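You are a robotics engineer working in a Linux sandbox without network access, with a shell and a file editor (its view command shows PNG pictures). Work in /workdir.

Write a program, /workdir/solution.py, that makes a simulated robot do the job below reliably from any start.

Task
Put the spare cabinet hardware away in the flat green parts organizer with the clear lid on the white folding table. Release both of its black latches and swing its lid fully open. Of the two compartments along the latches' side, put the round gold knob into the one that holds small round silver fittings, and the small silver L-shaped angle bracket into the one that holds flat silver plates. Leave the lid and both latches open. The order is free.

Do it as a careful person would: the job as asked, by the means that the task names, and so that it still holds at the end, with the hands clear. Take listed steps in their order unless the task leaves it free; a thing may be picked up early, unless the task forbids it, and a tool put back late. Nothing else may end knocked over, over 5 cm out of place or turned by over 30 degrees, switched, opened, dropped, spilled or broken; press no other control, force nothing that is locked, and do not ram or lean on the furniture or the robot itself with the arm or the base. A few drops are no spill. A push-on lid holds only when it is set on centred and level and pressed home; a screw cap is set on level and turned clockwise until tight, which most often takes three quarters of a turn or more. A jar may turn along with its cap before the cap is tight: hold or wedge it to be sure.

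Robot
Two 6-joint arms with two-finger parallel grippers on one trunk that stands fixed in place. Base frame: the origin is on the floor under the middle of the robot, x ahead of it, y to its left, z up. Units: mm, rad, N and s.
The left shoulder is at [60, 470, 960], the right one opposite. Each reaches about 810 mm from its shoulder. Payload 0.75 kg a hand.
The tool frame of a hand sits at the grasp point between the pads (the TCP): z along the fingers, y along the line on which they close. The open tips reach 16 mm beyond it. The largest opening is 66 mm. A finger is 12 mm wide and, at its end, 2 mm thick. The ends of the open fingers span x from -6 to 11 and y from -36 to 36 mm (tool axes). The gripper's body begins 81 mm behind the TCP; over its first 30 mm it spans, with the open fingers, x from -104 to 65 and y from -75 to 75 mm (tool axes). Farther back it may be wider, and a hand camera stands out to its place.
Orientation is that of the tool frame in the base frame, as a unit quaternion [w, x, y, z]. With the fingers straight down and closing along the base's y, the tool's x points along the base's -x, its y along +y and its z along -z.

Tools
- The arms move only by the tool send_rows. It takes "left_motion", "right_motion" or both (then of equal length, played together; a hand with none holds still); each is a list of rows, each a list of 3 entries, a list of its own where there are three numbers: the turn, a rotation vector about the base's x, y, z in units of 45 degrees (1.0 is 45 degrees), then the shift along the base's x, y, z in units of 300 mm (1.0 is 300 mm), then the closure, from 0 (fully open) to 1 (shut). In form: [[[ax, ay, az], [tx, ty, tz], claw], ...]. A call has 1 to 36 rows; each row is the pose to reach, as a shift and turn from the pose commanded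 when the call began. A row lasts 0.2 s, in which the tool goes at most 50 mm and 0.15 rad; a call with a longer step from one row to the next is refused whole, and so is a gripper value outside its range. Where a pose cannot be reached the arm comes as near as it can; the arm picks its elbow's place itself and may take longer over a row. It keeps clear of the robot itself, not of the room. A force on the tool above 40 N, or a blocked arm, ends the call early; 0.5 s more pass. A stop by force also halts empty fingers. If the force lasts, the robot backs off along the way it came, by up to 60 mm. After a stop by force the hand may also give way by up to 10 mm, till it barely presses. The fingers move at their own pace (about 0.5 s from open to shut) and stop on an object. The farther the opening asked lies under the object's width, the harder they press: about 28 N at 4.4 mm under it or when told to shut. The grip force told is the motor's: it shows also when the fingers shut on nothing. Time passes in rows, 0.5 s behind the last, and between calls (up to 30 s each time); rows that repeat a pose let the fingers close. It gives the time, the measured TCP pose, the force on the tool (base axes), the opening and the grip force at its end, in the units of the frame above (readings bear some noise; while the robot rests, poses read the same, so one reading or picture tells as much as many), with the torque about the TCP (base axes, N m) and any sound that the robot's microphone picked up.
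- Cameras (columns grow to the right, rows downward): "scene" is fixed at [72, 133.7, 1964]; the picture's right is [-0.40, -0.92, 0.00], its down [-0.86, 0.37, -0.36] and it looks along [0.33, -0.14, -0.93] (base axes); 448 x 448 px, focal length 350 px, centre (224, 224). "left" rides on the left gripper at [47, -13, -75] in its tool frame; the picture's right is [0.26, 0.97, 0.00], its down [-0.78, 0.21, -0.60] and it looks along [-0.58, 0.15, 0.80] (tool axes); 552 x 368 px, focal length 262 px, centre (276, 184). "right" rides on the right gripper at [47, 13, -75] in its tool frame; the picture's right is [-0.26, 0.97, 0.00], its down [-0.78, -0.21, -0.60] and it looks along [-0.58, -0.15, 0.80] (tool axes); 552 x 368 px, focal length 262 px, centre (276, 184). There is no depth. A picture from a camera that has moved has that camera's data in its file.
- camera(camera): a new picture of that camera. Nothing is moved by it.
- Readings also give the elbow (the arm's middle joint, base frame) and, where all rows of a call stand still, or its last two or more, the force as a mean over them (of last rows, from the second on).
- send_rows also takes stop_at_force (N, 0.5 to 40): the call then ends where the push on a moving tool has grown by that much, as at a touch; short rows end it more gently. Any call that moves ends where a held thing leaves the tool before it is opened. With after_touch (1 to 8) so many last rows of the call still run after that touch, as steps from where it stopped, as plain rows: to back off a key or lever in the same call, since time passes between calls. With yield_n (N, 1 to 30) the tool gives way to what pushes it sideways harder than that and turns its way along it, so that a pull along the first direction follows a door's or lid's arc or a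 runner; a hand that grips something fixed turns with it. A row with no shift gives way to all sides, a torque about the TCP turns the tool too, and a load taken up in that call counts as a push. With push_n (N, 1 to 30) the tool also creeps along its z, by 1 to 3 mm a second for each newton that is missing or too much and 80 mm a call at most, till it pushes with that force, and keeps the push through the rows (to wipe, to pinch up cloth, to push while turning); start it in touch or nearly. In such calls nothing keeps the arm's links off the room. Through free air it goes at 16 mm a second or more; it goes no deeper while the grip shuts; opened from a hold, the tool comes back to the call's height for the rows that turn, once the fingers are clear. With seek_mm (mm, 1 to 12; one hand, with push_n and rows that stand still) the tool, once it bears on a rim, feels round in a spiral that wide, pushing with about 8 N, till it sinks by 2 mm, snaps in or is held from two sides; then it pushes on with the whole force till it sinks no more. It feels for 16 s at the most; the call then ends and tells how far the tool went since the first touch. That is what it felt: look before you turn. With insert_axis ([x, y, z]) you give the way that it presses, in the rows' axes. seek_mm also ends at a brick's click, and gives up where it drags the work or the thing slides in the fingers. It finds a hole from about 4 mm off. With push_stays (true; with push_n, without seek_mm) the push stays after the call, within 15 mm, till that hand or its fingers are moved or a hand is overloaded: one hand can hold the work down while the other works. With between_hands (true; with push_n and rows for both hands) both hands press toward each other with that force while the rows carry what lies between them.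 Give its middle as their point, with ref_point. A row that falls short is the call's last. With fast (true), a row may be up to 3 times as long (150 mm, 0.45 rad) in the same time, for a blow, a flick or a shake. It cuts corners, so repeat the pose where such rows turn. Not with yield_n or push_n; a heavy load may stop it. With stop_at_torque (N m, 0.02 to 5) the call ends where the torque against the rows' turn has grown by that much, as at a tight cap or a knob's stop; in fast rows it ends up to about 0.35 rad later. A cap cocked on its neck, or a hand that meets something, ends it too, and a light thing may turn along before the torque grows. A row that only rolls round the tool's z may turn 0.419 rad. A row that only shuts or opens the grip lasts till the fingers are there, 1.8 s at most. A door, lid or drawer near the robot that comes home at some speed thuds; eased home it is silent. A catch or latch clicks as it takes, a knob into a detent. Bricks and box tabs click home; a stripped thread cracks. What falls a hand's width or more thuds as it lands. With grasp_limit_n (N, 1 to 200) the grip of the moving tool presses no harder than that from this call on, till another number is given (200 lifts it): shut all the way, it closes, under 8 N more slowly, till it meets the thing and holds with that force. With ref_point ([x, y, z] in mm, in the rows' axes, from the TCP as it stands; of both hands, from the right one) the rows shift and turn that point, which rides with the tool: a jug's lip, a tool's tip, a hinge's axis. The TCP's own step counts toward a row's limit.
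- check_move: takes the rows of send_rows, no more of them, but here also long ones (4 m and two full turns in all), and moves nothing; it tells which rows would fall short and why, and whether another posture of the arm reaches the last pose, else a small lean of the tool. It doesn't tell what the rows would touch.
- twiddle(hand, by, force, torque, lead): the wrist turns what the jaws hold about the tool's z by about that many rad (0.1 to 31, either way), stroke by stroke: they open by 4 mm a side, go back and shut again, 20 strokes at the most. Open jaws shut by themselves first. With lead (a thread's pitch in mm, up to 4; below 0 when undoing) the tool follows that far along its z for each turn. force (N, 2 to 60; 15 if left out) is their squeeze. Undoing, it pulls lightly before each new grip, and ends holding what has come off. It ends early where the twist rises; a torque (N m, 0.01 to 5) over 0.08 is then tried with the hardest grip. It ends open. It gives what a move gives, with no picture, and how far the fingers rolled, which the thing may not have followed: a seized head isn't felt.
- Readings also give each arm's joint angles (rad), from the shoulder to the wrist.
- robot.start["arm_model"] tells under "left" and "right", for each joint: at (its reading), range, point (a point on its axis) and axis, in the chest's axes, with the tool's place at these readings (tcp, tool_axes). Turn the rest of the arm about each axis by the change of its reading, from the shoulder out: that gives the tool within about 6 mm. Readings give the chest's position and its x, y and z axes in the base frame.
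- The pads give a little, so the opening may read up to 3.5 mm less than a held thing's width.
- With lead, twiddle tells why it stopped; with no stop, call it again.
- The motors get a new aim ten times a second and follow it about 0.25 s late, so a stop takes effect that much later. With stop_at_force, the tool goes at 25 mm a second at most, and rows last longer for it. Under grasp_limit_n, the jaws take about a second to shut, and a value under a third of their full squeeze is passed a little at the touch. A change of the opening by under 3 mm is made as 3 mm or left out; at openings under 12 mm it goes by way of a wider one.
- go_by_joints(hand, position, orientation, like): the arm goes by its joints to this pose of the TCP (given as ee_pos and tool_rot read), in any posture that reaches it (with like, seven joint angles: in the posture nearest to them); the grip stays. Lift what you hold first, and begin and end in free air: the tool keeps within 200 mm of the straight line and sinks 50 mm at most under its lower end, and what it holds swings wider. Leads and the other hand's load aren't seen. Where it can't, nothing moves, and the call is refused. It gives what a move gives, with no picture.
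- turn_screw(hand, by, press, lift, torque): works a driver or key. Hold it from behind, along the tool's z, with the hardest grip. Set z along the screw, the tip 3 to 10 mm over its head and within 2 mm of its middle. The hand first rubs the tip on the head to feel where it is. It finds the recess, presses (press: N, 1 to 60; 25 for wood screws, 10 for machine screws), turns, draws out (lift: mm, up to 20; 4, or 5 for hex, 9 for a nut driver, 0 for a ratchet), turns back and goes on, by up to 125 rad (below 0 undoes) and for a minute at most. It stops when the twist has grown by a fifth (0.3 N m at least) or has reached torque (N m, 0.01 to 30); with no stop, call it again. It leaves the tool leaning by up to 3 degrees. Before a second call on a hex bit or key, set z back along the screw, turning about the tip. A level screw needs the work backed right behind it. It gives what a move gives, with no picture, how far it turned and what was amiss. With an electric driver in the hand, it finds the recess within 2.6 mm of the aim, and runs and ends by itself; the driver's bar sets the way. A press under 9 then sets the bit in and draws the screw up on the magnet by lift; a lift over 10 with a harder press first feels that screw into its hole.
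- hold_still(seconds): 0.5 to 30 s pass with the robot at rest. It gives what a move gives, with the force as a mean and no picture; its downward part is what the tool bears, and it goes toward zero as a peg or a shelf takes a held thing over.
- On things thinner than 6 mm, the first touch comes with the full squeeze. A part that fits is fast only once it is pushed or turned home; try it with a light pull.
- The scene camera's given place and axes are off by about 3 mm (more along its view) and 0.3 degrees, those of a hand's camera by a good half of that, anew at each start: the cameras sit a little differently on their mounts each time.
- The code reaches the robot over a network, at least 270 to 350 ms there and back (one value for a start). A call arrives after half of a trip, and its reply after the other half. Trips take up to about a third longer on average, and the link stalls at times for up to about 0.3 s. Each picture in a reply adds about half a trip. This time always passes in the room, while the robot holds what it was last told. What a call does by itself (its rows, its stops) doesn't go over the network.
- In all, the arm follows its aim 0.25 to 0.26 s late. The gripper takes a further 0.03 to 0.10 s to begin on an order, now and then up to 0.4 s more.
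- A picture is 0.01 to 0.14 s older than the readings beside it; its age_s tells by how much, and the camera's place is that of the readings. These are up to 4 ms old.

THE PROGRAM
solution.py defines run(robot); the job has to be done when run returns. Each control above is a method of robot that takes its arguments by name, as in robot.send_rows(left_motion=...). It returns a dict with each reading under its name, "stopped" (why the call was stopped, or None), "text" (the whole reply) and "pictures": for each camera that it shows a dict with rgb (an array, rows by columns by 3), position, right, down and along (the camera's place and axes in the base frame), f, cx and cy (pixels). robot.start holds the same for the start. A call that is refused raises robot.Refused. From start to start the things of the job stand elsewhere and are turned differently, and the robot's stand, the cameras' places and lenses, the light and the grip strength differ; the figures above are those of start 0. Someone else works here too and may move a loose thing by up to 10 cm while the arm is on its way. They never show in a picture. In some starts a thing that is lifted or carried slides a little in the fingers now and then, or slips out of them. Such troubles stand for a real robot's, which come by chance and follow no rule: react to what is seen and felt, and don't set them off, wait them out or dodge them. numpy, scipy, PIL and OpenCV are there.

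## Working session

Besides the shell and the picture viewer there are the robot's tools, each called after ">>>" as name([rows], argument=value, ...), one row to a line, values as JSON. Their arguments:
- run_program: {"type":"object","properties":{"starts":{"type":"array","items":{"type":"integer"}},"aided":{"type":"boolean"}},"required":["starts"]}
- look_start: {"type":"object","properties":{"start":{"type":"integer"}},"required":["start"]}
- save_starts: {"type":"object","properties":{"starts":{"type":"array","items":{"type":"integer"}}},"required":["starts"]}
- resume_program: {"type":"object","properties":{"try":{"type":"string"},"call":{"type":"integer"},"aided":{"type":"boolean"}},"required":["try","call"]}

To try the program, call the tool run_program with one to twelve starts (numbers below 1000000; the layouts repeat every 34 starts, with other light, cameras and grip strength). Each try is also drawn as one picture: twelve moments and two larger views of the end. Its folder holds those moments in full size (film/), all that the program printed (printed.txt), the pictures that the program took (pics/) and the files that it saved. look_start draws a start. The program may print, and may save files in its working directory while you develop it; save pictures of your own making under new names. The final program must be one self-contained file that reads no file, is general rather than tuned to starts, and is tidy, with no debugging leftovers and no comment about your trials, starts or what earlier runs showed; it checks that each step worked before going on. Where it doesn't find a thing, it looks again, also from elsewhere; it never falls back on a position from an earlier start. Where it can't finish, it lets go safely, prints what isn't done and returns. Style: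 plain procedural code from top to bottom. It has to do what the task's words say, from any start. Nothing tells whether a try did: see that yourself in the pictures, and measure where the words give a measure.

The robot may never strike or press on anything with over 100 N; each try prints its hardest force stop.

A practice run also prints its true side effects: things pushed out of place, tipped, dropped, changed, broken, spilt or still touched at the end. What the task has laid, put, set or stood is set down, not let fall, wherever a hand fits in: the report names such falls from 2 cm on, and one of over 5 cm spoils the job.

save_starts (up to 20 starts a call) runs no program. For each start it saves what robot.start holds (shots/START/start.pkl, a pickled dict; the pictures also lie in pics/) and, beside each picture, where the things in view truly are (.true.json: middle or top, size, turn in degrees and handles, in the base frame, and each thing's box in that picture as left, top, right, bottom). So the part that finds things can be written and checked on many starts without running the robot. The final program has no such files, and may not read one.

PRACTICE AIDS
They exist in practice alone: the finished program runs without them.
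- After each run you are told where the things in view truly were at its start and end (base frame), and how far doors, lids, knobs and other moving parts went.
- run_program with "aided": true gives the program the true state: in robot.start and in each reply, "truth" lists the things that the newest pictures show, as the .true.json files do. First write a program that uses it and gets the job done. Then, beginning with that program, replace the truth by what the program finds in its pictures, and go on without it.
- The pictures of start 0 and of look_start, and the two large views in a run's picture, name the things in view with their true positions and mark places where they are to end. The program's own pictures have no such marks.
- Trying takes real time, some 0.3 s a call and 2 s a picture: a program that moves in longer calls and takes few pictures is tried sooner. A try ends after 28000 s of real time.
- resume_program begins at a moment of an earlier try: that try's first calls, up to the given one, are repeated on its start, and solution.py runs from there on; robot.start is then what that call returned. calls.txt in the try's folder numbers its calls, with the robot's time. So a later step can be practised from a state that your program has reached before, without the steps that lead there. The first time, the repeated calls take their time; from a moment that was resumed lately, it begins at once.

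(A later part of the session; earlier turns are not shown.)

```bash
cd /workdir; cat src/6_latch.py src/7_lid.py
```

```text
# ---------------------------------------------------------------- the latches

LATCH_OPEN = 48


def calibrate(hand):
    """Learn a hand's error from a wide view of the organizer, once."""
    for distance in (300, 240, 360):
        if now.calibrated[hand]:
            return
        goal = plan_view(hand, at(110, 0, LID_TOP), distance)
        if goal is not None:
            travel(hand, goal, 0)
            sight(hand, 1)
    if not now.calibrated[hand]:
        raise Trouble(f"the {hand} hand's camera doesn't find the organizer")


def behind_lip(side, way, R):
    """Tool position with the fingertips on the lid, just behind a latch's hook."""
    return on_tip(at(LATCH_LIP, side * LATCH_V, LID_TOP) - 15 * way / (way @ now.axes[:, 0])[..., None], R)


def plan_spread(hand, side, misses=0):
    """A tool attitude whose fingers open along the latch's way, the outer one a little off the lid."""
    heading, tilt, sense = grid(np.arange(-12, 13, 4), np.arange(-40, 41, 5), [0, 1])
    way = apply(turn(Z, np.radians(heading)), now.axes[:, 0])
    R = np.stack([np.cross(way, -Z), way, 0 * way - Z], -1) @ turn(Z, np.pi * sense)
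    R = turn(np.cross(way, Z), np.radians(7)) @ turn(way, np.radians(tilt)) @ R
    p, gaze = behind_lip(side, way, R), apply(R, mount(hand)[1][:, 2])
    q = solve(hand, np.stack([p + 60 * Z, p - 15 * Z, p + 62 * way - 20 * Z, p + 40 * way + 60 * Z], 1), R[:, None])
    cost = 0.012 * tilt ** 2 + 0.06 * heading ** 2 + strain(q).max(1) + np.abs(q[:, 0, 5] - joints(hand)[5])
    cost += 60 * np.maximum(gaze[:, 2] + 0.75, 0) + 4 * (1 + side * gaze @ now.axes[:, 1]) + variety(misses, len(cost))
    cost[~continuous(q)] = np.inf
    boxes = neighbour_boxes() + ([] if lid_is_shut() else lid_boxes(now.lid))
    k = first_that(cost, lambda i: room_gap(hand, q[i], 50, boxes).min(1) > 14)
    return None if k is None else SimpleNamespace(cost=cost[k], hand=hand, R=R[k], way=way[k])


def over_latch(plan, side, out):
    """Sight the organizer from above a latch and `out` mm outside it. Returns the view, or None."""
    goal = solve(plan.hand, behind_lip(side, plan.way, plan.R) + 60 * Z + out * plan.way, plan.R, 1)
    if np.isnan(goal).any():
        return None
    travel(plan.hand, goal, 0)
    angles = (0, 35, 60) if out else (now.latch[side],)
    return sight(plan.hand, 8, [{**now.latch, side: angle} for angle in angles])


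def see_latch(plan, side, expected):
    """Measure how far a latch is open."""
    for out in (40, 25, 10):
        view = over_latch(plan, side, out)
        angle = None if view is None else latch_angle(view, side, expected)
        if angle is not None:
            now.latch[side] = angle
            dump_latch(view, side, plan.hand)
            note('latch', side, angle)
            return
        track(12)
    raise Trouble("a latch can't be seen")


def lean_of(plan):
    return np.degrees(pose(plan.hand)[1][2, 1] * np.sign(plan.way @ plan.R[:, 1]))


def spread(plan, side, lean, force):
    """Bear on the lid with one finger and push the latch off with the other by opening the hand.

    Returns False if the force's limit has ended it.
    """
    hand, axis = plan.hand, np.cross(plan.way, Z)
    reach(hand, behind_lip(side, plan.way, plan.R) + 5 * Z, plan.R, claw=1 - 13 / 66, exact=True)
    tell(hand, 'set %.1f' % lean_of(plan))
    done = nudge(hand, rows=7, **pressing(force))
    tell(hand, 'pressed %.1f' % lean_of(plan))
    for _ in range(3):
        if done and abs(lean - lean_of(plan)) > 0.6:
            spin = np.radians(np.clip(2 * (lean - lean_of(plan)), -4, 5)) * axis
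            done = nudge(hand, spin=spin, rows=3, **pressing(force))
            tell(hand, 'lean %.1f' % lean_of(plan))
    for opening, shift in ((26, 5), (37, 7), (48, 8)):
        if done:
            spin = np.radians(np.clip(lean - 0.06 * (opening - 26) - lean_of(plan), -2, 2)) * axis
            done = nudge(hand, shift * plan.way, spin, 3, 1 - opening / 66, **pressing(force))
            tell(hand, 'open %.1f' % lean_of(plan))
    spy(hand)
    for _ in range(4):
        if done and width(hand) < 44:
            done = nudge(hand, np.cross(0.12 * axis, 15 * (plan.way + Z)), 0.12 * axis, 3, **pressing(force))
            tell(hand, 'lever %.1f' % lean_of(plan))
    level = pose(hand)[0][2]
    for _ in range(4):
        if pose(hand)[0][2] < level + 1.5:
            nudge(hand, 9 * Z)
            tell(hand, 'eased')
    # The outer fingertip may be caught under the hook: shutting the hand toward it sets it free.
    nudge(hand, (width(hand) / 2 - 2) * plan.way + 6 * Z, rows=6, claw=1)
    tell(hand, 'shut %.1f' % lean_of(plan))
    rise(hand, 60)
    spy(hand)
    return done


def pry(plan, side):
    """Open the hand between the case and a partly open latch, as deep as the gap lets the fingertips in."""
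    hand, angle = plan.hand, now.latch[side]
    if angle < 40:
        entry, middle, level, opening = 164 if lid_is_shut() else min(132 + 0.9 * angle, 164), 174, 966, 24
    else:
        entry, middle, level, opening = (174, 177, 953, 28) if lid_is_shut() else (168, 172, 944, 36)
    points = on_tip(at([entry, entry, middle], side * LATCH_V, [990, level, level]), plan.R)
    reach(hand, points[0], plan.R, claw=1, exact=True)
    path = solve(hand, points, plan.R, 1)
    if follow(hand, path[1:2]):
        settle(hand, path[1], 2.5)
        tell(hand, 'in')
        follow(hand, path[2:], 1 - opening / 66)
        tell(hand, 'pried')
        spy(hand)
        grip(hand, max(width(hand) - 10, 0))
    rise(hand, 50)
    spy(hand)


def take_turn(hand):
    park(OTHER[hand])
    calibrate(hand)


def open_latch(side):
    """Push a latch off the lid and on to its stop, until it is seen to be open."""
    leans, force, pushes, misses = [6.5, 7.5, 5.5, 8, 6.5, 5, 7], 13, 0, 0
    for _ in range(12):
        plan = best_of(plan_spread(hand, side, misses) for hand in HANDS)
        if plan is None:
            make_room()
            continue
        note('spread', side, plan.hand, plan.cost, tilt_of(plan.R))
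        take_turn(plan.hand)
        if over_latch(plan, side, 0) is None:
            track(12)
            misses += 1
            continue
        if now.latch[side] > 10 or not lid_is_shut():
            pry(plan, side)
            see_latch(plan, side, 60)
            pushes += 1
        elif leans:
            force = np.clip(force + (3 if spread(plan, side, leans.pop(0), force) else -3), 8, 19).item()
            see_latch(plan, side, 45)
        if pushes and now.latch[side] >= 60 - 8 * pushes:
            return
    raise Trouble("a latch doesn't open")


def check_latches(closely):
    """Push open again any latch that has been brushed; `closely`, each one, as a few degrees can't be seen."""
    view = track(4)
    for side, angle in [(side, latch_angle(view, side, now.latch[side])) for side in now.latch]:
        note('check latch', side, angle)
        if angle is not None and angle < LATCH_OPEN:
            now.latch[side] = angle
        plan = best_of(plan_spread(hand, side) for hand in HANDS)
        if plan is not None and (closely or now.latch[side] < LATCH_OPEN):
            with suppress(Trouble):
                take_turn(plan.hand)
                see_latch(plan, side, 55)
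        if now.latch[side] < LATCH_OPEN or closely and plan is not None:
            open_latch(side)


# ---------------------------------------------------------------- the lid

TAB_PINCH = np.array([166.0, 0, 961])
AJAR, OPEN_ENOUGH, FULLY_OPEN = 6, 98, 105


def on_lid(points, angles):
    """Where points (..., 3) of the shut lid are at each of the angles, as (..., angle, 3)."""
    return np.stack([origin + points @ axes.T for origin, axes in map(lid_frame, angles)], -2)


def lid_angle(view, angles):
    """The angle at which a picture shows the lid's tab; None if it shows it at none of them."""
    values, shifts = [], now.axes[:, 1] * np.arange(-8, 8.1, 2)[:, None, None]
    for angle in angles:
        marks = outline(view, [(TAB, lid_boxes(angle)[1])])
        values.append(support(view, marks, marks.points + shifts, 0.8).max() if len(marks.kind) > 25 else 0)
    k = np.argmax(values - 0.005 * np.abs(angles - now.lid))
    note('lid angle', angles[k], values[k], angles[np.argmax(values)], max(values))
    return angles[k] if values[k] > 0.55 else None


def tip_angle(hand):
    """The angle of a lid that rests on a hand's fingertips."""
    p, R = pose(hand)
    tip = (p + R @ TIP - at(*LID_HINGE)) @ now.axes
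    return np.degrees(np.arctan2(tip[2], tip[0]))


def see_lid(doubt):
    """Measure the lid's angle, from above or else with a hand's camera."""
    angles = np.arange(max(now.lid - doubt, 0), min(now.lid + doubt, FULLY_OPEN + 3), 0.5)
    angle = lid_angle(track(10), angles)
    target = on_lid(TAB_PINCH, [now.lid])[0]
    hand = min(HANDS, key=lambda hand: (not now.calibrated[hand], norm(target - SHOULDER[hand])))
    for distance in (280, 380, 200):
        if angle is None:
            goal = plan_view(hand, target, distance, unit(target - SHOULDER[hand] - 400 * Z))
            if goal is not None:
                travel(hand, goal, 0)
                angle = lid_angle(look(hand), angles)
    return angle


def plan_lift(hand, misses=0):
    """A way to pinch the lid's tab across its width, which nearly fills the open hand, and raise it.

    The hand comes down rolled: one finger passes the tab's end wide and moves up to it, then the other one follows.
    """
    tilt, lead, sense, steps = grid(np.arange(10, 65, 6), [-1, 1], [-1, 1], [0, 1, 2])
    out, across = now.axes[:, 0], now.axes[:, 1]
    level = tool_axes(np.arctan2(sense * across[1], sense * across[0]), np.radians(sense * tilt))
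    aside, back = lead[:, None] * across, -level[:, :, 2]
    rolled = turn(np.cross(back, aside), np.radians(15)) @ level
    R = np.stack([rolled] * 4 + [level] * 8, 1)
    angles = np.linspace(0, [20, 28, 36], 6).T
    tab = np.array([on_lid(TAB_PINCH, row) for row in angles])[steps]
    wide, high = np.array([[7, 7, 7, -2, -2], [60, 14, -7, -7, -9]])[:, :, None]
    finger = tab[:, :1] + (30 + wide) * aside[:, None] + high * back[:, None] + 1.5 * out
    way_in = finger - 33 * (lead * sense)[:, None, None] * R[:, :5, :, 1] - apply(R[:, :5], TIP)
    p = tab - 10 * back[:, None] - apply(level, TIP)[:, None]
    p = np.concatenate([way_in, p, p[:, -1:] + 18 * back[:, None] + 22 * unit(tab[:, -1:] - at(*LID_HINGE))], 1)
    q = solve(hand, p, R)
    cost = 0.008 * (tilt - 24) ** 2 + strain(q).max(1) + 4 * (2 - steps) + np.abs(q[:, 0, 5] - joints(hand)[5])
    cost += 20 * np.maximum(apply(rolled, mount(hand)[1][:, 2])[:, 2] + 0.5, 0) + variety(misses, len(cost))
    k = np.flatnonzero(continuous(q))
    gap = np.minimum(room_gap(hand, q[k], 66, neighbour_boxes(45), FINGERS).min(1) - 8,
                     room_gap(hand, q[k, :6], 66, case_boxes() + lid_boxes(0), FINGERS).min(1) - 6)
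    if not np.any(gap > 0):
        return None
    cost[k] += np.where(gap > 0, np.maximum(12 - gap, 0), np.inf)
    k = k[np.argmin(cost[k])]
    return plan_of(hand, cost[k], p[k], R[k])


def lift(plan):
    """Pinch the tab, raise it and let it go."""
    hand = plan.hand
    travel(hand, path_of(plan)[0], 0)
    if sight(hand, 6) is None:
        return
    follow(hand, path_of(plan)[1:2])
    sight(hand, 2)
    path, held = path_of(plan), True
    for q in path[1:6]:
        if held:
            follow(hand, q[None])
            settle(hand, q, 2.5)
            p, R = true_pose(hand, q)
            held = (p - pose(hand)[0]) @ R[:, 2] < 6
            tell(hand, 'to tab')
    spy(hand)
    if held:
        grip(hand, 0, grasp_limit_n=16)
        held = 44 < width(hand) < 62
        tell(hand, 'pinch')
    if held:
        follow(hand, path[6:-1])
        tell(hand, 'raised')
        now.lid = tip_angle(hand) if width(hand) > 30 else AJAR
    grip(hand, 66, grasp_limit_n=200)
    if held:
        follow(hand, path[-1:])
    else:
        reach(hand, pose(hand)[0] - 50 * pose(hand)[1][:, 2])
    spy(hand)


def plan_swing(hand, last=FULLY_OPEN):
    """A way to push the partly open lid on to an angle, from inside with the shut fingertips."""
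    angles = np.linspace(np.interp(now.lid, [12, 20, 80], [7, 11, 71]), last, 9)
    spare = np.interp(now.lid, [12, 20], [6, 20])
    R = attitudes(105, 15, 6)
    k, u, v, share = grid(range(len(R)), [70, 120], [-85, 0, 85], [0, 0.5, 1])
    keep = tilt_of(R)[k] > 40
    k, u, v, share = k[keep], u[keep], v[keep], share[keep]
    R = turn(-now.axes[:, 1], np.radians(share[:, None] * (angles - last))) @ R[k, None]
    into = (R[..., 2] * np.array([lid_frame(angle)[1][:, 2] for angle in angles])).sum(-1)
    keep = into.min(1) > -0.05
    R, u, v = R[keep], u[keep], v[keep]
    tips = on_lid(np.stack([u, v, 0 * u + 950], -1), angles)
    tips = np.concatenate([tips[:, :1] - 60 * R[:, :1, :, 2], tips], 1)
    R = np.concatenate([R[:, :1], R], 1)
    p = tips - apply(R, TIP)
    q = solve(hand, p, R)
    cost = 0.2 * (120 - u) + 0.05 * np.abs(v) + strain(q).max(1) + 3 * norm(np.diff(q, axis=1)).sum(1)
    cost += 4 * norm(q[:, 0] - PARKED[hand]) + 0.1 * np.maximum(150 - (tips - 215 * R[..., 2])[..., 0].min(1), 0)
    cost[~continuous(q)] = np.inf

    def clear(i):
        gap = room_gap(hand, q[i], 0, neighbour_boxes(45) + organizer_boxes()[:-2]).min(1)
        gap = np.minimum(gap, room_gap(hand, q[i, :2], 0, lid_boxes(now.lid)).min(1)) - spare
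        for step, angle in enumerate(angles):
            gap = np.minimum(gap, room_gap(hand, q[i, step + 1], 0, lid_boxes(angle), FINGERS) - 10)
        return gap > 0

    k = first_that(cost, clear, most=1200)
    return None if k is None else plan_of(hand, cost[k], p[k], R[k])


def swing(plan):
    """Push the lid over, and come back the same way."""
    hand, path = plan.hand, path_of(plan)
    travel(hand, path[0], 1)
    if follow(hand, path[1:]):
        settle(hand, path[-1], 4)
    now.lid = np.clip(tip_angle(hand), now.lid, FULLY_OPEN)
    tell(hand, 'swung %.1f' % tip_angle(hand))
    spy('scene')
    anchor(hand)
    follow(hand, path[np.nanargmin(norm(path - joints(hand)))::-1])


def shut_if_ajar():
    """Press a lid that stands ajar shut again: only so can the organizer be slid, or the tab be pinched anew."""
    if not AJAR <= now.lid < 60:
        return
    strokes = on_lid(np.stack(grid([60, -10], [-70, 0, 70], [LID_TOP]), -1), np.linspace(now.lid + 15, 0, 6))
    plan = best_of(plan_stroke(points, neighbour_boxes(), 15) for points in strokes)
    if plan is not None:
        take_turn(plan.hand)
        travel(plan.hand, plan.path[0], 1)
        if follow(plan.hand, plan.path[1:]):
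            settle(plan.hand, plan.path[-1], 3)
        tell(plan.hand, 'pressed shut')
        rise(plan.hand, 55)
        now.lid = 0
        now.lid = see_lid(FULLY_OPEN) or 0
        spy('scene')
    if not lid_is_shut():
        raise Trouble("the lid is stuck half open")


def open_lid():
    """Raise the lid by its tab and push it over, until it is seen to be fully open."""
    last, swings, misses = FULLY_OPEN - 0.5, 0, 0
    for _ in range(9):
        shut = lid_is_shut()
        plan = best_of(plan_lift(hand, misses) if shut else plan_swing(hand, last) for hand in HANDS)
        if plan is None:
            make_room()
            continue
        note('lift' if shut else 'swing', plan.hand, plan.cost)
        take_turn(plan.hand)
        if shut:
            lift(plan)
        else:
            swing(plan)
            swings += 1
        # The hand tells a small angle better than a picture does, unless the lid has left it.
        angle = see_lid(45)
        if angle is not None and (not shut or abs(angle - now.lid) > 8):
            now.lid = min(angle, FULLY_OPEN)
        if now.lid >= max(FULLY_OPEN - 1 - 2 * swings, OPEN_ENOUGH):
            return
        if lid_is_shut():
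            misses += 1
            check_latches(misses > 1)
            make_room()
        elif not shut:
            last = min(last + min(FULLY_OPEN - now.lid, 4), FULLY_OPEN + 5)
    raise Trouble("the lid doesn't open")
```

```bash
cd /workdir; cat src/8_carry.py
```

```text
# ---------------------------------------------------------------- the knob and the bracket

def loose_things():
    """The two things to put away, how they are pinched, and the ways in which they may lie."""
    knob = SimpleNamespace(name="knob", ways=24, width=31, rest=6, side=1, lies=[
        SimpleNamespace(shape=KNOB, turns=1, scatter=0, low=[-13, -13, 0], high=[13, 13, 27], grip=[0, 0, 23])])
    bracket = SimpleNamespace(name="bracket", ways=2, width=2, rest=12, side=-1, lies=[
        SimpleNamespace(shape=BRACKET, turns=12, scatter=0, low=[-20, -15, 0], high=[20, 15, 40], grip=[-19, 0, 27]),
        SimpleNamespace(shape=TIPPED, turns=1200, scatter=28, low=[-20, -20, 0], high=[20, 20, 30], grip=[-19, 7, 24])])
    for thing in (knob, bracket):
        thing.spot, thing.lie, thing.levels = None, thing.lies[0], [TABLE]
        thing.seen_elsewhere = thing.cornered = False
    return [knob, bracket]


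def thing_box(thing):
    return box(thing.spot[:3], turn(Z, thing.spot[3]), thing.lie.low, thing.lie.high)


def other_things(thing):
    return [thing_box(other) for other in now.things if other is not thing and other.spot is not None]


def standing(thing, spot):
    """The thing as it would be at another spot."""
    return SimpleNamespace(**{**vars(thing), "spot": spot})


def corners_of(thing):
    return placed(block(thing.lie.low, thing.lie.high), thing.spot)


def spot_in(view, thing, radius):
    """Look for a thing in a picture, within a radius of where it was. Returns whether it is found.

    Only a close view of the whole thing tells whether it has tipped over.
    """
    centre = now.origin if thing.spot is None else thing.spot[:3]

    def search(lie, level):
        def allowed(points):
            in_reach = (points[..., 0] > now.edge - 15) & (points[..., 0] < now.edge + 320)
            there = off_organizer(points) & in_reach if level == TABLE else ~off_organizer(points)
            return there & (norm(points[..., :2] - centre[:2]) < radius)

        return locate([view], lie.shape, allowed, lie.turns, 8, level, lie.scatter)

    for lie in thing.lies if view.close else [thing.lie]:
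        spot, area = max((search(lie, level) for level in thing.levels), key=lambda found: found[1])
        note('spot', thing.name, spot, area, 'tipped' * bool(lie.scatter))
        dump_spot(view, thing, radius)
        whole = np.all(np.abs(project(view, placed(block(lie.low, lie.high), spot)) - view.size / 2) < view.size / 2)
        if area > 170 and (whole or lie is thing.lies[0]):
            thing.spot = spot if lie.turns > 1 or thing.spot is None else np.append(spot[:3], thing.spot[3])
            thing.lie, thing.levels = lie, [spot[2]]
            return True
    return False


def peer(thing, place, distance, radii):
    """Look for a thing from above a place, in widening circles round where it was. Returns whether it is found."""
    hand, inside = "left" if place[1] > -60 else "right", not off_organizer(place)
    take_turn(hand)
    goal = plan_view(hand, np.append(place[:2], RIM if inside else TABLE), distance, between=inside)
    if goal is None:
        return False
    travel(hand, goal, 0)
    view = look(hand)
    return any(spot_in(view, thing, radius) for radius in radii)


def find(thing, view):
    """Find a thing in a scene picture, or else by sweeping round its place with the hands' cameras."""
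    if spot_in(view, thing, 350 if thing.spot is None else 130):
        return
    centre = now.origin + TABLE * Z if thing.spot is None else thing.spot[:3]
    places = np.stack(grid([now.edge + 70, now.edge + 220], centre[1] + np.arange(-320, 321, 160), [TABLE]), -1)
    places = [centre] * 2 * (thing.spot is not None) + list(places[off_organizer(places)])
    if max(thing.levels) > TABLE:
        places += list(at(*grid([-75, 75], [-57, 57], [TABLE])))
    for k, place in enumerate(sorted(places, key=lambda place: norm(place - centre))):
        if peer(thing, place, 260 + 50 * (k % 2), [80, 400]):
            return
    raise Trouble(f"the {thing.name} isn't found")


def plan_grasp(hand, thing, tilt, others):
    """A way to come down on a thing with the fingers leaning by `tilt` about the line on which they close.

    Between the case's walls, or where the thing is cornered, the hand opens less, leans farther and passes closer.
    """
    inside = thing.spot[2] == FLOOR
    leans = np.arange(-30, 31, 10) if inside or thing.cornered else [0, -12, 12]
    opening, spare = (thing.width + 11, -2) if inside or thing.cornered else (thing.width + 25, 4)
    heading, lean = grid(np.arange(thing.ways) * 2 * np.pi / thing.ways, leans)
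    R = tool_axes(thing.spot[3] + heading, np.radians(tilt)) @ turn(X, np.radians(lean))
    back, tall, up = -R[:, :, 2], obstacles(thing.spot[2]), (105 if inside else 55) * Z
    if not inside and box_gap(np.linspace(corners_of(thing), corners_of(thing) + up, 6)[1:], tall).min() < 3:
        return None
    p = placed(thing.lie.grip, thing.spot) + np.stack([50 * back + up - 30 * Z, 40 * back, 0 * back, 0 * back + up], 1)
    q = solve(hand, p, R[:, None])
    cost = strain(q).max(1) + np.abs(q[:, 0, 5]) + 3 * np.abs(q[:, 0, 3]) + 8 * np.maximum(q[:, 0, 4] - 1.7, 0)
    k = np.flatnonzero(continuous(q))
    gap = np.minimum(room_gap(hand, q[k], opening, tall + others).min(1) - spare,
                     room_gap(hand, q[k], opening, neighbour_boxes(35) + organizer_boxes(), FINGERS).min(1) - 6)
    if not np.any(gap > 0):
        return None
    cost[k] += np.where(gap > 0, np.maximum(14 - gap, 0), np.inf) + 0.7 * np.abs(lean[k])
    k = k[np.argmin(cost[k])]
    return SimpleNamespace(cost=cost[k], hand=hand, p=p[k], R=R[k], opening=opening)


def plan_release(grasp, thing, goal, others):
    """A way to set a grasped thing down upright on one of a goal's places."""
    hand, boxes = grasp.hand, obstacles(goal.level) + others
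    corners = corners_of(thing) - thing.spot[:3]
    k, yaw = grid(range(len(goal.places)), np.radians(np.arange(0, 360, 15)))
    spin, places = turn(Z, yaw), goal.places[k]
    R = spin @ grasp.R
    back = np.array([45, 20, 0])[:, None] * (Z - R[:, None, :, 2])
    p = (places + apply(spin, placed(thing.lie.grip, thing.spot) - thing.spot[:3]))[:, None] + back
    q = solve(hand, p, R[:, None])
    cost = goal.dislike[k] + strain(q).max(1) + np.abs(q[:, 0, 5]) + 3 * np.abs(q[:, 0, 3])
    cost[~continuous(q)] = np.inf
    held = (places[:, None] + corners @ inverse(spin))[:, None] + back[:, :, None]

    def clear(i):
        return ((room_gap(hand, q[i], thing.width + 14, boxes).min(1) > 7) & (box_gap(held[i], boxes).min((1, 2)) > 9)
                & (room_gap(hand, q[i], thing.width + 14, neighbour_boxes(35) + organizer_boxes(), FINGERS).min(1) > 7))

    k = first_that(cost, clear)
    if k is None:
        return None
    return plan_of(hand, cost[k], p[k], R[k], spot=np.array([*places[k, :2], goal.level, thing.spot[3] + yaw[k]]))


def plan_carry(thing, goal, others):
    """The cheapest pair of a grasp and a release."""
    best = None
    for tilt in sorted(range(-48, 49, 8), key=abs):
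        for hand in HANDS:
            cost = 0.012 * tilt ** 2
            grasp = plan_grasp(hand, thing, tilt, others) if best is None or cost < best.cost else None
            release = grasp and plan_release(grasp, thing, goal, others)
            if release:
                cost += grasp.cost + release.cost
                best = best_of([best, SimpleNamespace(cost=cost, hand=hand, grasp=grasp, release=release)])
    return best


def compartment(thing):
    """The goal of setting a thing into its compartment."""
    u, v, drop = grid([-24, 0, 24], [-14, 0, 14], [0, 10, 24])
    return SimpleNamespace(places=at(74.5 + u, 57 * thing.side + v, FLOOR + thing.rest + drop), level=FLOOR,
                           dislike=0.2 * np.hypot(u, v) + 0.08 * drop ** 2 + 0.03 * np.abs(u * v))


def in_compartment(thing):
    return np.all(np.abs((thing.spot[:3] - at(74.5, 57 * thing.side, FLOOR)) @ now.axes) < [74, 56, 1])


def lid_top():
    """The goal of setting a thing on the shut lid, where both hands get at it."""
    places = at(*grid(np.arange(-120, 101, 30), np.arange(-84, 85, 28), [LID_TOP]))
    dislike = np.max([norm(places - SHOULDER[hand]) for hand in HANDS], 0) / 3
    return SimpleNamespace(places=places, level=LID_TOP, dislike=dislike - dislike.min())


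def table_place(place):
    return SimpleNamespace(places=place[None], level=TABLE, dislike=np.zeros(1))


def pick(thing, grasp):
    """Close in on a thing by the hand's camera, pinch it and lift it. Returns whether it is in the hand."""
    hand, planned, lie = grasp.hand, thing.spot, thing.lie

    def path():
        spin = turn(Z, thing.spot[3] - planned[3])
        return solve(hand, (grasp.p - planned[:3]) @ spin.T + thing.spot[:3], spin @ grasp.R, 1)

    def shifted():
        return norm(thing.spot[:3] - planned[:3]) > 14 or np.cos(thing.spot[3] - planned[3]) < 0.93

    above = path()[:1]
    travel(hand, above[0], 1 - grasp.opening / 66)
    for step, radius in ((1, 110), (2, 25)):
        missing = not spot_in(look(hand), thing, radius) and not thing.seen_elsewhere
        if missing or shifted() or thing.lie is not lie or np.isnan(path()).any():
            follow(hand, above)
            if missing:
                find(thing, track(4))
                thing.seen_elsewhere = peer(thing, thing.spot[:3], 230, [30]) or not shifted()
            return False
        if step == 2:
            settle(hand, path()[1])
        follow(hand, np.linspace(joints(hand), path()[step], 3)[1:])
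        settle(hand, path()[step], 2.5)
    tell(hand, 'at thing')
    grip(hand, 0)
    tell(hand, 'gripped')
    now.loaded[hand], thing.seen_elsewhere, thing.taken_from = thing, False, path()[3]
    if holds(hand):
        follow(hand, path()[3:])
    if holds(hand):
        return True
    note('NOT HELD', bool(now.loaded[hand]))
    lost(thing, hand)
    grip(hand, grasp.opening)
    rise(hand, grasp.p[3, 2] + 10 - pose(hand)[0][2])
    find(thing, track(4))
    return False


def holds(hand):
    """Whether a hand still has its load: empty fingers shut all the way."""
    return bool(now.loaded[hand]) and width(hand) > 0.4


def lost(thing, hand):
    """A thing has left the hand: it lies somewhere below."""
    thing.spot = np.array([*pose(hand)[0][:2], TABLE, thing.spot[3]])
    thing.levels, now.loaded[hand] = [TABLE, LID_TOP if lid_is_shut() else FLOOR], None
    note('LOST', thing.name, pose(hand)[0])


def put(thing, release):
    """Take the held thing to its place and let go of it there. Returns whether it is seen to lie there."""
    hand, done = release.hand, 0
    travel(hand, path_of(release)[0])
    if holds(hand) and release.spot[2] > TABLE:
        sight(hand, 2)
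    path = path_of(release)
    while holds(hand) and done < len(path):
        if follow(hand, path[done, None]):
            settle(hand, path[done], 2.5)
        done += 1
    arrived, now.loaded[hand] = holds(hand), None
    tell(hand, 'put')
    if arrived:
        grip(hand, max(thing.width, width(hand)) + 14)
        thing.spot, thing.levels = release.spot, [release.spot[2]]
    else:
        lost(thing, hand)
    anchor(hand)
    if done > 1:
        follow(hand, path[done - 2::-1])
    spy(hand)
    if not arrived:
        find(thing, track(4))
    elif not spot_in(look(hand), thing, 50) and not spot_in(track(4), thing, 50):
        print(f"The {thing.name} isn't seen where it was set down.")
    return arrived


def draw_out(thing):
    """Draw a thing out of a corner of the case toward the compartment's middle, under the shut fingertips."""
    top = thing.spot[:3] + thing.lie.high[2] * Z
    way = at(*np.sign((top - now.origin) @ now.axes)[:2] * [75, 57], top[2]) - top
    plan = plan_stroke(top + np.array([80 * Z, 10 * Z + 4 * unit(way), way, way + 80 * Z]), obstacles(FLOOR), 1)
    if plan is None:
        return
    take_turn(plan.hand)
    travel(plan.hand, plan.path[0], 1)
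    follow(plan.hand, plan.path[1:2])
    settle(plan.hand, plan.path[1])
    tell(plan.hand, 'over')
    if nudge(plan.hand, rows=12, **pressing(4)):
        nudge(plan.hand, way, rows=10, **pressing(4))
    tell(plan.hand, 'drawn')
    rise(plan.hand, 80)
    find(thing, track(4))


def carry(thing, goal_of):
    """Take a thing to a goal. Returns False if no hand can."""
    for _ in range(8):
        plan = plan_carry(thing, goal_of(), other_things(thing))
        if plan is None:
            return False
        note('carry', thing.name, plan.hand, plan.cost, tilt_of(plan.grasp.R), plan.release.spot)
        take_turn(plan.hand)
        if pick(thing, plan.grasp) and put(thing, plan.release):
            return True
    raise Trouble(f"the {thing.name} can't be picked up")
```

```bash
cd /workdir; cat src/9a_room.py
```

```text
# ---------------------------------------------------------------- making room

GYRATION = 125.0
OPEN = dict(lid=FULLY_OPEN, latch={-1: 60, 1: 60})


def offset_to(origin, axes):
    """Shift, and turn in degrees, from the organizer's pose to another one."""
    return origin - now.origin, np.degrees(rotvec(axes @ now.axes.T)[2])


def shifted_by(shift, spin):
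    """The organizer's pose after a shift and a turn in rad."""
    return dict(origin=now.origin + shift, axes=turn(Z, spin) @ now.axes)


def case_gap():
    """Clearance between the case, with its latches, and the tall things."""
    case = at(*grid(np.arange(-166, 175, 17), np.arange(-121, 122, 22), [900, 960]))
    latches = at(*grid([174 + 0.55 * max(now.latch.values())], np.arange(-85, 86, 17), [945]))
    return box_gap(np.vstack([case, latches]), neighbour_boxes()[1:]).min()


def lid_gap(angle):
    lid = np.stack(grid(np.arange(-160, 170, 12), np.arange(-120, 121, 12), [LID_TOP]), -1)
    return box_gap(on_lid(lid, [angle]), neighbour_boxes()[1:]).min()


def gap_after(shift, spin):
    return supposing(lambda: min(case_gap(), lid_gap(now.lid)), **shifted_by(shift, spin))


def next_leg(shift, yaw):
    """The first leg of a slide: where the straight way is tight, the turn is made at a place with more room."""
    goal = np.array([shift[0], shift[1], GYRATION * np.radians(yaw)])
    need = min(gap_after(shift, np.radians(yaw)), 8 if lid_is_shut() else 20) - 2
    places = [distance * turn(Z, k * np.pi / 6) @ X for distance in (25, 45, 65, 85) for k in range(12)]

    def cost(way):
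        legs = list(zip([0 * Z] + way, way))
        poses = np.concatenate([np.linspace(a, b, int(norm(b - a) / 14) + 2)[1:] for a, b in legs])
        tight = sum(max(need - gap_after(p * [1, 1, 0], p[2] / GYRATION), 0) for p in poses)
        overhang = now.edge + 70 - now.origin[0] - poses[:, 0].min()
        return sum(10 + 0.15 * norm(b - a) for a, b in legs) + 1.5 * tight + 2 * max(overhang, 0)

    ways = [[goal], [goal * Z, goal]] + [[place, place + goal * Z, goal] for place in places]
    leg = min(ways, key=cost)[0]
    leg /= max(1, abs(np.degrees(leg[2] / GYRATION)) / 25, norm(leg[:2]) / 70)
    note('leg', leg @ now.axes)
    return leg * [1, 1, 0], leg[2] / GYRATION


def plan_drag(hand, origin, axes):
    """A point by which a hand can draw the organizer toward a pose.

    Under fingertips on the shut lid it swings round like a trailer. Pinched by a divider, it can also be
    turned with the hand, as far as the grip is firm.
    """
    shut, (shift, yaw) = lid_is_shut(), offset_to(origin, axes)
    if shut:
        u, v, z = grid(np.arange(-125, 126, 25), np.arange(-90, 91, 30), [LID_TOP])
        R = attitudes(40, 10, 8)
        i, k = grid(range(len(u)), range(len(R)))
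        R = R[k]
    else:
        u, v, z = np.array([[u, 0, 926] for u in (-90, -65, -35, 35, 75, 115)]
                           + [[-2, v, 926] for v in (-82, -35, 35, 82)]).T
        i, tilt, sense = grid(range(len(u)), np.radians(np.arange(-40, 41, 10)), [0, np.pi])
        R = tool_axes(rotvec(now.axes)[2] + sense + np.pi / 2 * (v[i] == 0), tilt)
    start = at(u, v, z)
    way, arm = origin + np.stack([u, v, z], -1) @ axes.T - start, start - at(0, 0, z)
    spin = np.cross(arm, way)[:, 2] / (GYRATION ** 2 + norm(arm) ** 2)
    forced = (0 if shut else now.firmness) * (np.radians(yaw) - spin)
    spin, twist = spin + forced, (not shut) * (spin + forced)
    glide = way + arm - apply(turn(Z, spin), arm)
    cost = np.hypot(norm(glide - shift), GYRATION * (spin - np.radians(yaw))) + 0.2 * GYRATION * np.abs(forced)
    cost -= 0.03 * (arm * unit(way + 1e-6)).sum(-1)
    for share in (0.5, 1):
        cost += [1.5 * max(8 - gap_after(share * a, share * b), 0) for a, b in zip(glide, spin)]
    cost[np.minimum(start, start + way)[:, 0] < now.edge + 15] = np.inf
    R = turn(Z, twist[:, None] * [0, 0, 1, 1])[i] @ R[:, None]
    p = on_tip(np.stack([start + 55 * Z, start, start + way, start + way + 55 * Z], 1)[i], R)
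    q = solve(hand, p, R)
    cost = cost[i] + 0.004 * tilt_of(R[:, 0]) ** 2 + strain(q).max(1) + np.abs(q[:, 0, 5] - joints(hand)[5])
    cost[~continuous(q)] = np.inf

    def clear(j):
        centres, radii = body(hand, q[j], 30)
        # At the end of the way, the organizer and its lid have moved along.
        from_end = centres[:, 2:] - now.origin - glide[i[j], None, None]
        centres[:, 2:] = now.origin + from_end @ turn(Z, spin[i[j], None])
        return ((room_gap(hand, q[j], 30, neighbour_boxes()).min(1) > 18)
                & ((box_gap(centres, organizer_boxes()) - radii)[..., FINGERS:].min((1, 2)) > 12))

    k = first_that(cost, clear)
    if k is not None:
        return plan_of(hand, cost[k], p[k], R[k], way=p[k, 2] - p[k, 1],
                       twist=twist[i[k]], glide=glide[i[k]], spin=spin[i[k]])
    return None


def plan_leg(shift, spin):
    """The drag that gains most for its cost: over a whole leg of a slide, or over a part of it."""
    best = None
    for share in (1, 0.6, 0.3):
        if best is None or best.cost > 15 / share:
            plan = best_of(plan_drag(hand, **shifted_by(share * shift, share * spin)) for hand in HANDS)
            if plan is not None:
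                plan.cost = (plan.cost + 10) / share
            best = best_of([best, plan])
    return best


def drag(plan):
    """Press on the lid, or pinch a divider, and move the hand until it has gone the planned way."""
    hand, shut = plan.hand, lid_is_shut()
    options = pressing(9) if shut else {}
    travel(hand, path_of(plan)[0], 1 if shut else 1 - 30 / 66)
    follow(hand, path_of(plan, 4 * Z)[1:2])
    nudge(hand, rows=6, claw=1, **options)
    goal, attitude = pose(hand)[0] + plan.way, turn(Z, plan.twist) @ pose(hand)[1]
    tell(hand, 'drag')
    for _ in range(4):
        way = (goal - pose(hand)[0]) * [1, 1, 0]
        twist = 0 if shut else rotvec(attitude @ pose(hand)[1].T)[2]
        size = norm(way) + GYRATION * abs(twist)
        if size < 3 or width(hand) > 5.5 or not nudge(hand, way, twist * Z, int(size / 8) + 2, **options):
            break
    tell(hand, 'dragged')
    if width(hand) > 5.5:
        now.firmness = 0.3
    if not shut:
        nudge(hand, rows=2, claw=1 - 30 / 66)
    shift_organizer(*plan.glide[:2], plan.spin)
    rise(hand, 55)
    if not shut:
        sight_from_above(look("scene"), 8, 0.6)


def slide(origin, axes, far_enough=lambda: False):
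    """Slide the organizer over the table to a pose, in moderate steps."""
    shift, yaw = offset_to(origin, axes)
    for _ in range(5 + int(abs(yaw) / 15 + norm(shift) / 50)):
        note('slide left', shift @ now.axes, yaw)
        if norm(shift) < 5 and abs(yaw) < 2.5 or far_enough():
            return
        plan = plan_leg(*next_leg(shift, yaw))
        if plan is None:
            return
        take_turn(plan.hand)
        drag(plan)
        track(8)
        spy('scene')
        shift, yaw = offset_to(origin, axes)


def cost_of(plans):
    plan = best_of(plans)
    return np.inf if plan is None else plan.cost


def standing_costs():
    """Costs of the organizer's pose as such: near the tall things, the table's edge, or far from its home."""
    gap = case_gap()
    yield np.inf if gap < 4 else max(14 - gap, 0)
    gap = lid_gap(FULLY_OPEN)
    yield 1.2 * max(22 - gap, 0) + 6 * max(8 - gap, 0)
    yield 3 * max(now.edge + 75 - now.origin[0], 0)
    shift, yaw = offset_to(*now.home)
    yield 0.5 * max(norm(shift) - 30, 0) + max(abs(yaw) - 15, 0)


def release_cost(thing, hand):
    """Least cost for a hand of setting a thing into its compartment, wherever it may come from."""
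    best = np.inf
    for tilt in (0, 16, -16, 32, -32, 40, -40):
        if 0.012 * tilt ** 2 < best:
            grasp = SimpleNamespace(hand=hand, R=tool_axes(thing.spot[3], np.radians(tilt)))
            best = min(best, 0.012 * tilt ** 2 + cost_of([plan_release(grasp, thing, compartment(thing), [])]))
    return best


def in_the_way(thing):
    return thing.spot[2] == LID_TOP or box_gap(corners_of(thing), case_boxes()).min() < 14


def working_costs():
    """Costs of the steps that are left, with the organizer where it stands."""
    yield from standing_costs()
    for side in now.latch:
        if now.latch[side] < LATCH_OPEN:
            yield 2 * max(now.edge - 12 - at(130, side * LATCH_V, 0)[0], 0)
            yield cost_of(plan_spread(hand, side) for hand in HANDS)
    if lid_is_shut():
        yield cost_of(plan_lift(hand) for hand in HANDS)
    for thing in now.things:
        yield 15 * in_the_way(thing)
        yield supposing(lambda: min(release_cost(thing, hand) + 25 * (norm(thing.spot[:3] - SHOULDER[hand]) > 640)
                                    for hand in HANDS), **OPEN)
    if now.lid < FULLY_OPEN - 3:
        yield supposing(lambda: 0.2 * cost_of(plan_swing(hand) for hand in HANDS), lid=max(now.lid, 20))


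def best_pose(costs):
    """The pose near its home at which some costs, and that of sliding the organizer there, are least."""
    def total(origin, axes, bound):
        shift, yaw = offset_to(origin, axes)
        value = 12 * (origin is not now.origin) + 0.12 * norm(shift) + 0.4 * abs(yaw)

        def add_up(value=value):
            for cost in costs():
                value += cost
                if value >= bound:
                    break
            return value

        return value if value >= bound else supposing(add_up, origin=origin, axes=axes)

    best = total(now.origin, now.axes, np.inf), now.origin, now.axes
    rounds = [(grid([0, 22, 38, 56], np.arange(0, 360, 45), [0, -14, 14, -28, 28]), now.home),
              (grid([40, 68], np.arange(0, 360, 45), [-42, 42, -56, 56]), now.home),
              (grid([0, 9], np.arange(0, 360, 60), [0, -6, 6]), None)]
    for moves, centre in rounds:
        origin, axes = centre or best[1:]
        for distance, heading, yaw in sorted(zip(*moves), key=lambda move: abs(move[2])):
            if distance or not heading:
                trial = origin + distance * turn(Z, np.radians(heading)) @ axes[:, 0], turn(Z, np.radians(yaw)) @ axes
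                best = min(best, (total(*trial, best[0]), *trial), key=lambda found: found[0])
    note('best pose', best[0], (best[1] - now.home[0]) @ now.home[1], np.degrees(rotvec(best[2] @ now.home[1].T)[2]))
    return best[1:]


def table_views(hand):
    """Close views of the table on a hand's own side; they are taken once."""
    if hand not in now.table_views:
        now.table_views[hand] = []
        take_turn(hand)
        for x in (120, 250):
            goal = plan_view(hand, np.array([now.edge + x, SHOULDER[hand][1], TABLE]), 380,
                             extra=lambda R: 60 * np.abs(apply(R, mount(hand)[1][:, 0])[:, 0]))
            if goal is not None:
                travel(hand, goal, 0)
                now.table_views[hand].append(look(hand))
    return now.table_views[hand]


def bare_places(views):
    """Places on the table, how far from bare it looks round each, and how far away large unknown things are."""
    x, y = np.meshgrid(np.arange(now.edge - 20, now.edge + 480, 3.0), np.arange(-900, 900, 3.0))
    points = np.stack([x, y, 0 * x + TABLE], -1)
    known = grown(organizer_boxes() + neighbour_boxes()[1:], 20)
    disc = cv2.getStructuringElement(cv2.MORPH_ELLIPSE, (19, 19))
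    marked, large = np.full(x.shape, np.nan), np.zeros(x.shape, np.uint8)
    for view in views:
        pixels = project(view, points)
        unhidden = np.isinf(ray_depths(view, pixels.reshape(-1, 2), known).min(-1)).reshape(x.shape)
        seen = in_sight(view, points) & unhidden
        light, coloured = sample(view.light, pixels), 1 - sample(tint(view, "white"), pixels)
        rough = np.abs(cv2.GaussianBlur(light, (0, 0), 0.7) - cv2.GaussianBlur(light, (0, 0), 4))
        marked = np.where(seen, np.fmax(marked, np.maximum(coloured, np.clip(rough / 0.06 - 0.5, 0, 1))), marked)
        large |= cv2.morphologyEx(np.uint8(seen & (coloured > 0.9) & (x > now.edge + 30)), cv2.MORPH_OPEN, disc)
    marked = cv2.filter2D(np.nan_to_num(marked, nan=1), -1, disc / disc.sum())
    apart = 3 * cv2.distanceTransform(1 - large, cv2.DIST_L2, 3)
    return points[::5, ::5].reshape(-1, 3), marked[::5, ::5].ravel(), apart[::5, ::5].ravel()


def delivery_cost(thing, others, final):
    """Cost of putting a thing away once the organizer is in its final state, which must leave the thing alone."""
    def question():
        return np.inf if in_the_way(thing) else min(cost_of([plan_carry(thing, compartment(thing), others)]), 200)

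    return supposing(question, **final)


def transfer_cost(thing, place, others):
    """Cost of bringing a thing to a place on the table: at once, or by way of the lid."""
    if plan_carry(thing, table_place(place), others):
        return 0
    halfway = standing(thing, np.array([*now.origin[:2], LID_TOP, thing.spot[3]]))
    by_lid = lid_is_shut() and thing.spot[2] == TABLE and plan_carry(halfway, table_place(place), others)
    return 25 if by_lid else np.inf


def better_place(thing, view, final):
    """A bare place on the table from which a thing can be put away, and what it costs."""
    releases = {hand: supposing(lambda: release_cost(thing, hand), **final) for hand in HANDS}
    hands = [hand for hand in HANDS if releases[hand] < min(releases.values()) + 25]
    places, marked, apart = bare_places([view] + [close for hand in hands for close in table_views(hand)])
    dump('place', view=view, thing=thing, final=final)
    others = other_things(thing)
    room = np.minimum(box_gap(places + 70 * Z, organizer_boxes()), box_gap(places + 20 * Z, others) - 10)
    room = np.minimum(room, supposing(lambda: box_gap(places + 70 * Z, organizer_boxes()), **final))
    over = supposing(lambda: box_gap(places + 220 * Z, organizer_boxes() + neighbour_boxes()[1:]), **final)
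    cost = (150 * marked + 0.5 * np.maximum(70 - room, 0) + 0.3 * np.maximum(110 - over, 0)
            + 0.4 * np.maximum(130 - apart, 0) + 0.4 * np.maximum(now.edge + 65 - places[:, 0], 0)
            + 0.03 * norm(places - thing.spot[:3]))
    cost[(marked > 0.2) | (room < 40) | (places[:, 0] < now.edge + 35)] = np.inf
    least = cost + np.min([releases[hand] + 0.2 * np.maximum(norm(places - SHOULDER[hand]) - 540, 0)
                           for hand in HANDS], 0)
    best = np.inf, None
    for _ in range(16):
        k = np.argmin(least)
        if least[k] >= best[0]:
            break
        yaws = (0, np.pi / 2)[:min(thing.lie.turns, 2)]
        delivery = min(delivery_cost(standing(thing, np.append(places[k], yaw)), others, final) for yaw in yaws)
        value = cost[k] + delivery + transfer_cost(thing, places[k], others)
        best = min(best, (value, places[k]), key=lambda found: found[0])
        least[norm(places - places[k]) < 40] = np.inf
    note('better place', thing.name, *best)
    return best


def back_off(thing):
    """Slide the organizer away from a thing that it keeps the hands from."""
    def costs():
        yield next(standing_costs())
        yield np.inf if box_gap(corners_of(thing), case_boxes()).min() < 10 else 0
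        if lid_is_shut():
            yield 2 * cost_of(plan_grasp(hand, thing, tilt, other_things(thing))
                              for hand in HANDS for tilt in (0, -16, 16))
        else:
            yield from standing_costs()
            yield cost_of([plan_carry(thing, compartment(thing), other_things(thing))])

    slide(*best_pose(costs))


def clear_away(thing, final):
    """Move a thing that would be in the organizer's way, or out of reach, to a better place."""
    for _ in range(5):
        cost = delivery_cost(thing, other_things(thing), final)
        note('delivery', thing.name, cost)
        if cost < 50:
            return
        value, place = better_place(thing, track(4), final)
        if value >= cost:
            break
        if not carry(thing, lambda: table_place(place)) and not (lid_is_shut() and carry(thing, lid_top)):
            back_off(thing)
    if thing.spot[2] == LID_TOP:
        raise Trouble(f"the {thing.name} can't be taken off the lid")


def make_room():
    """Bring the organizer, and the things beside it, to where the steps that are left can be done."""
    shut_if_ajar()
    view = track(8)
    for thing in now.things:
        find(thing, view)
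    origin, axes = best_pose(working_costs)
    if lid_is_shut():
        for thing in now.things:
            clear_away(thing, dict(origin=origin, axes=axes, **OPEN))
    slide(origin, axes)
```

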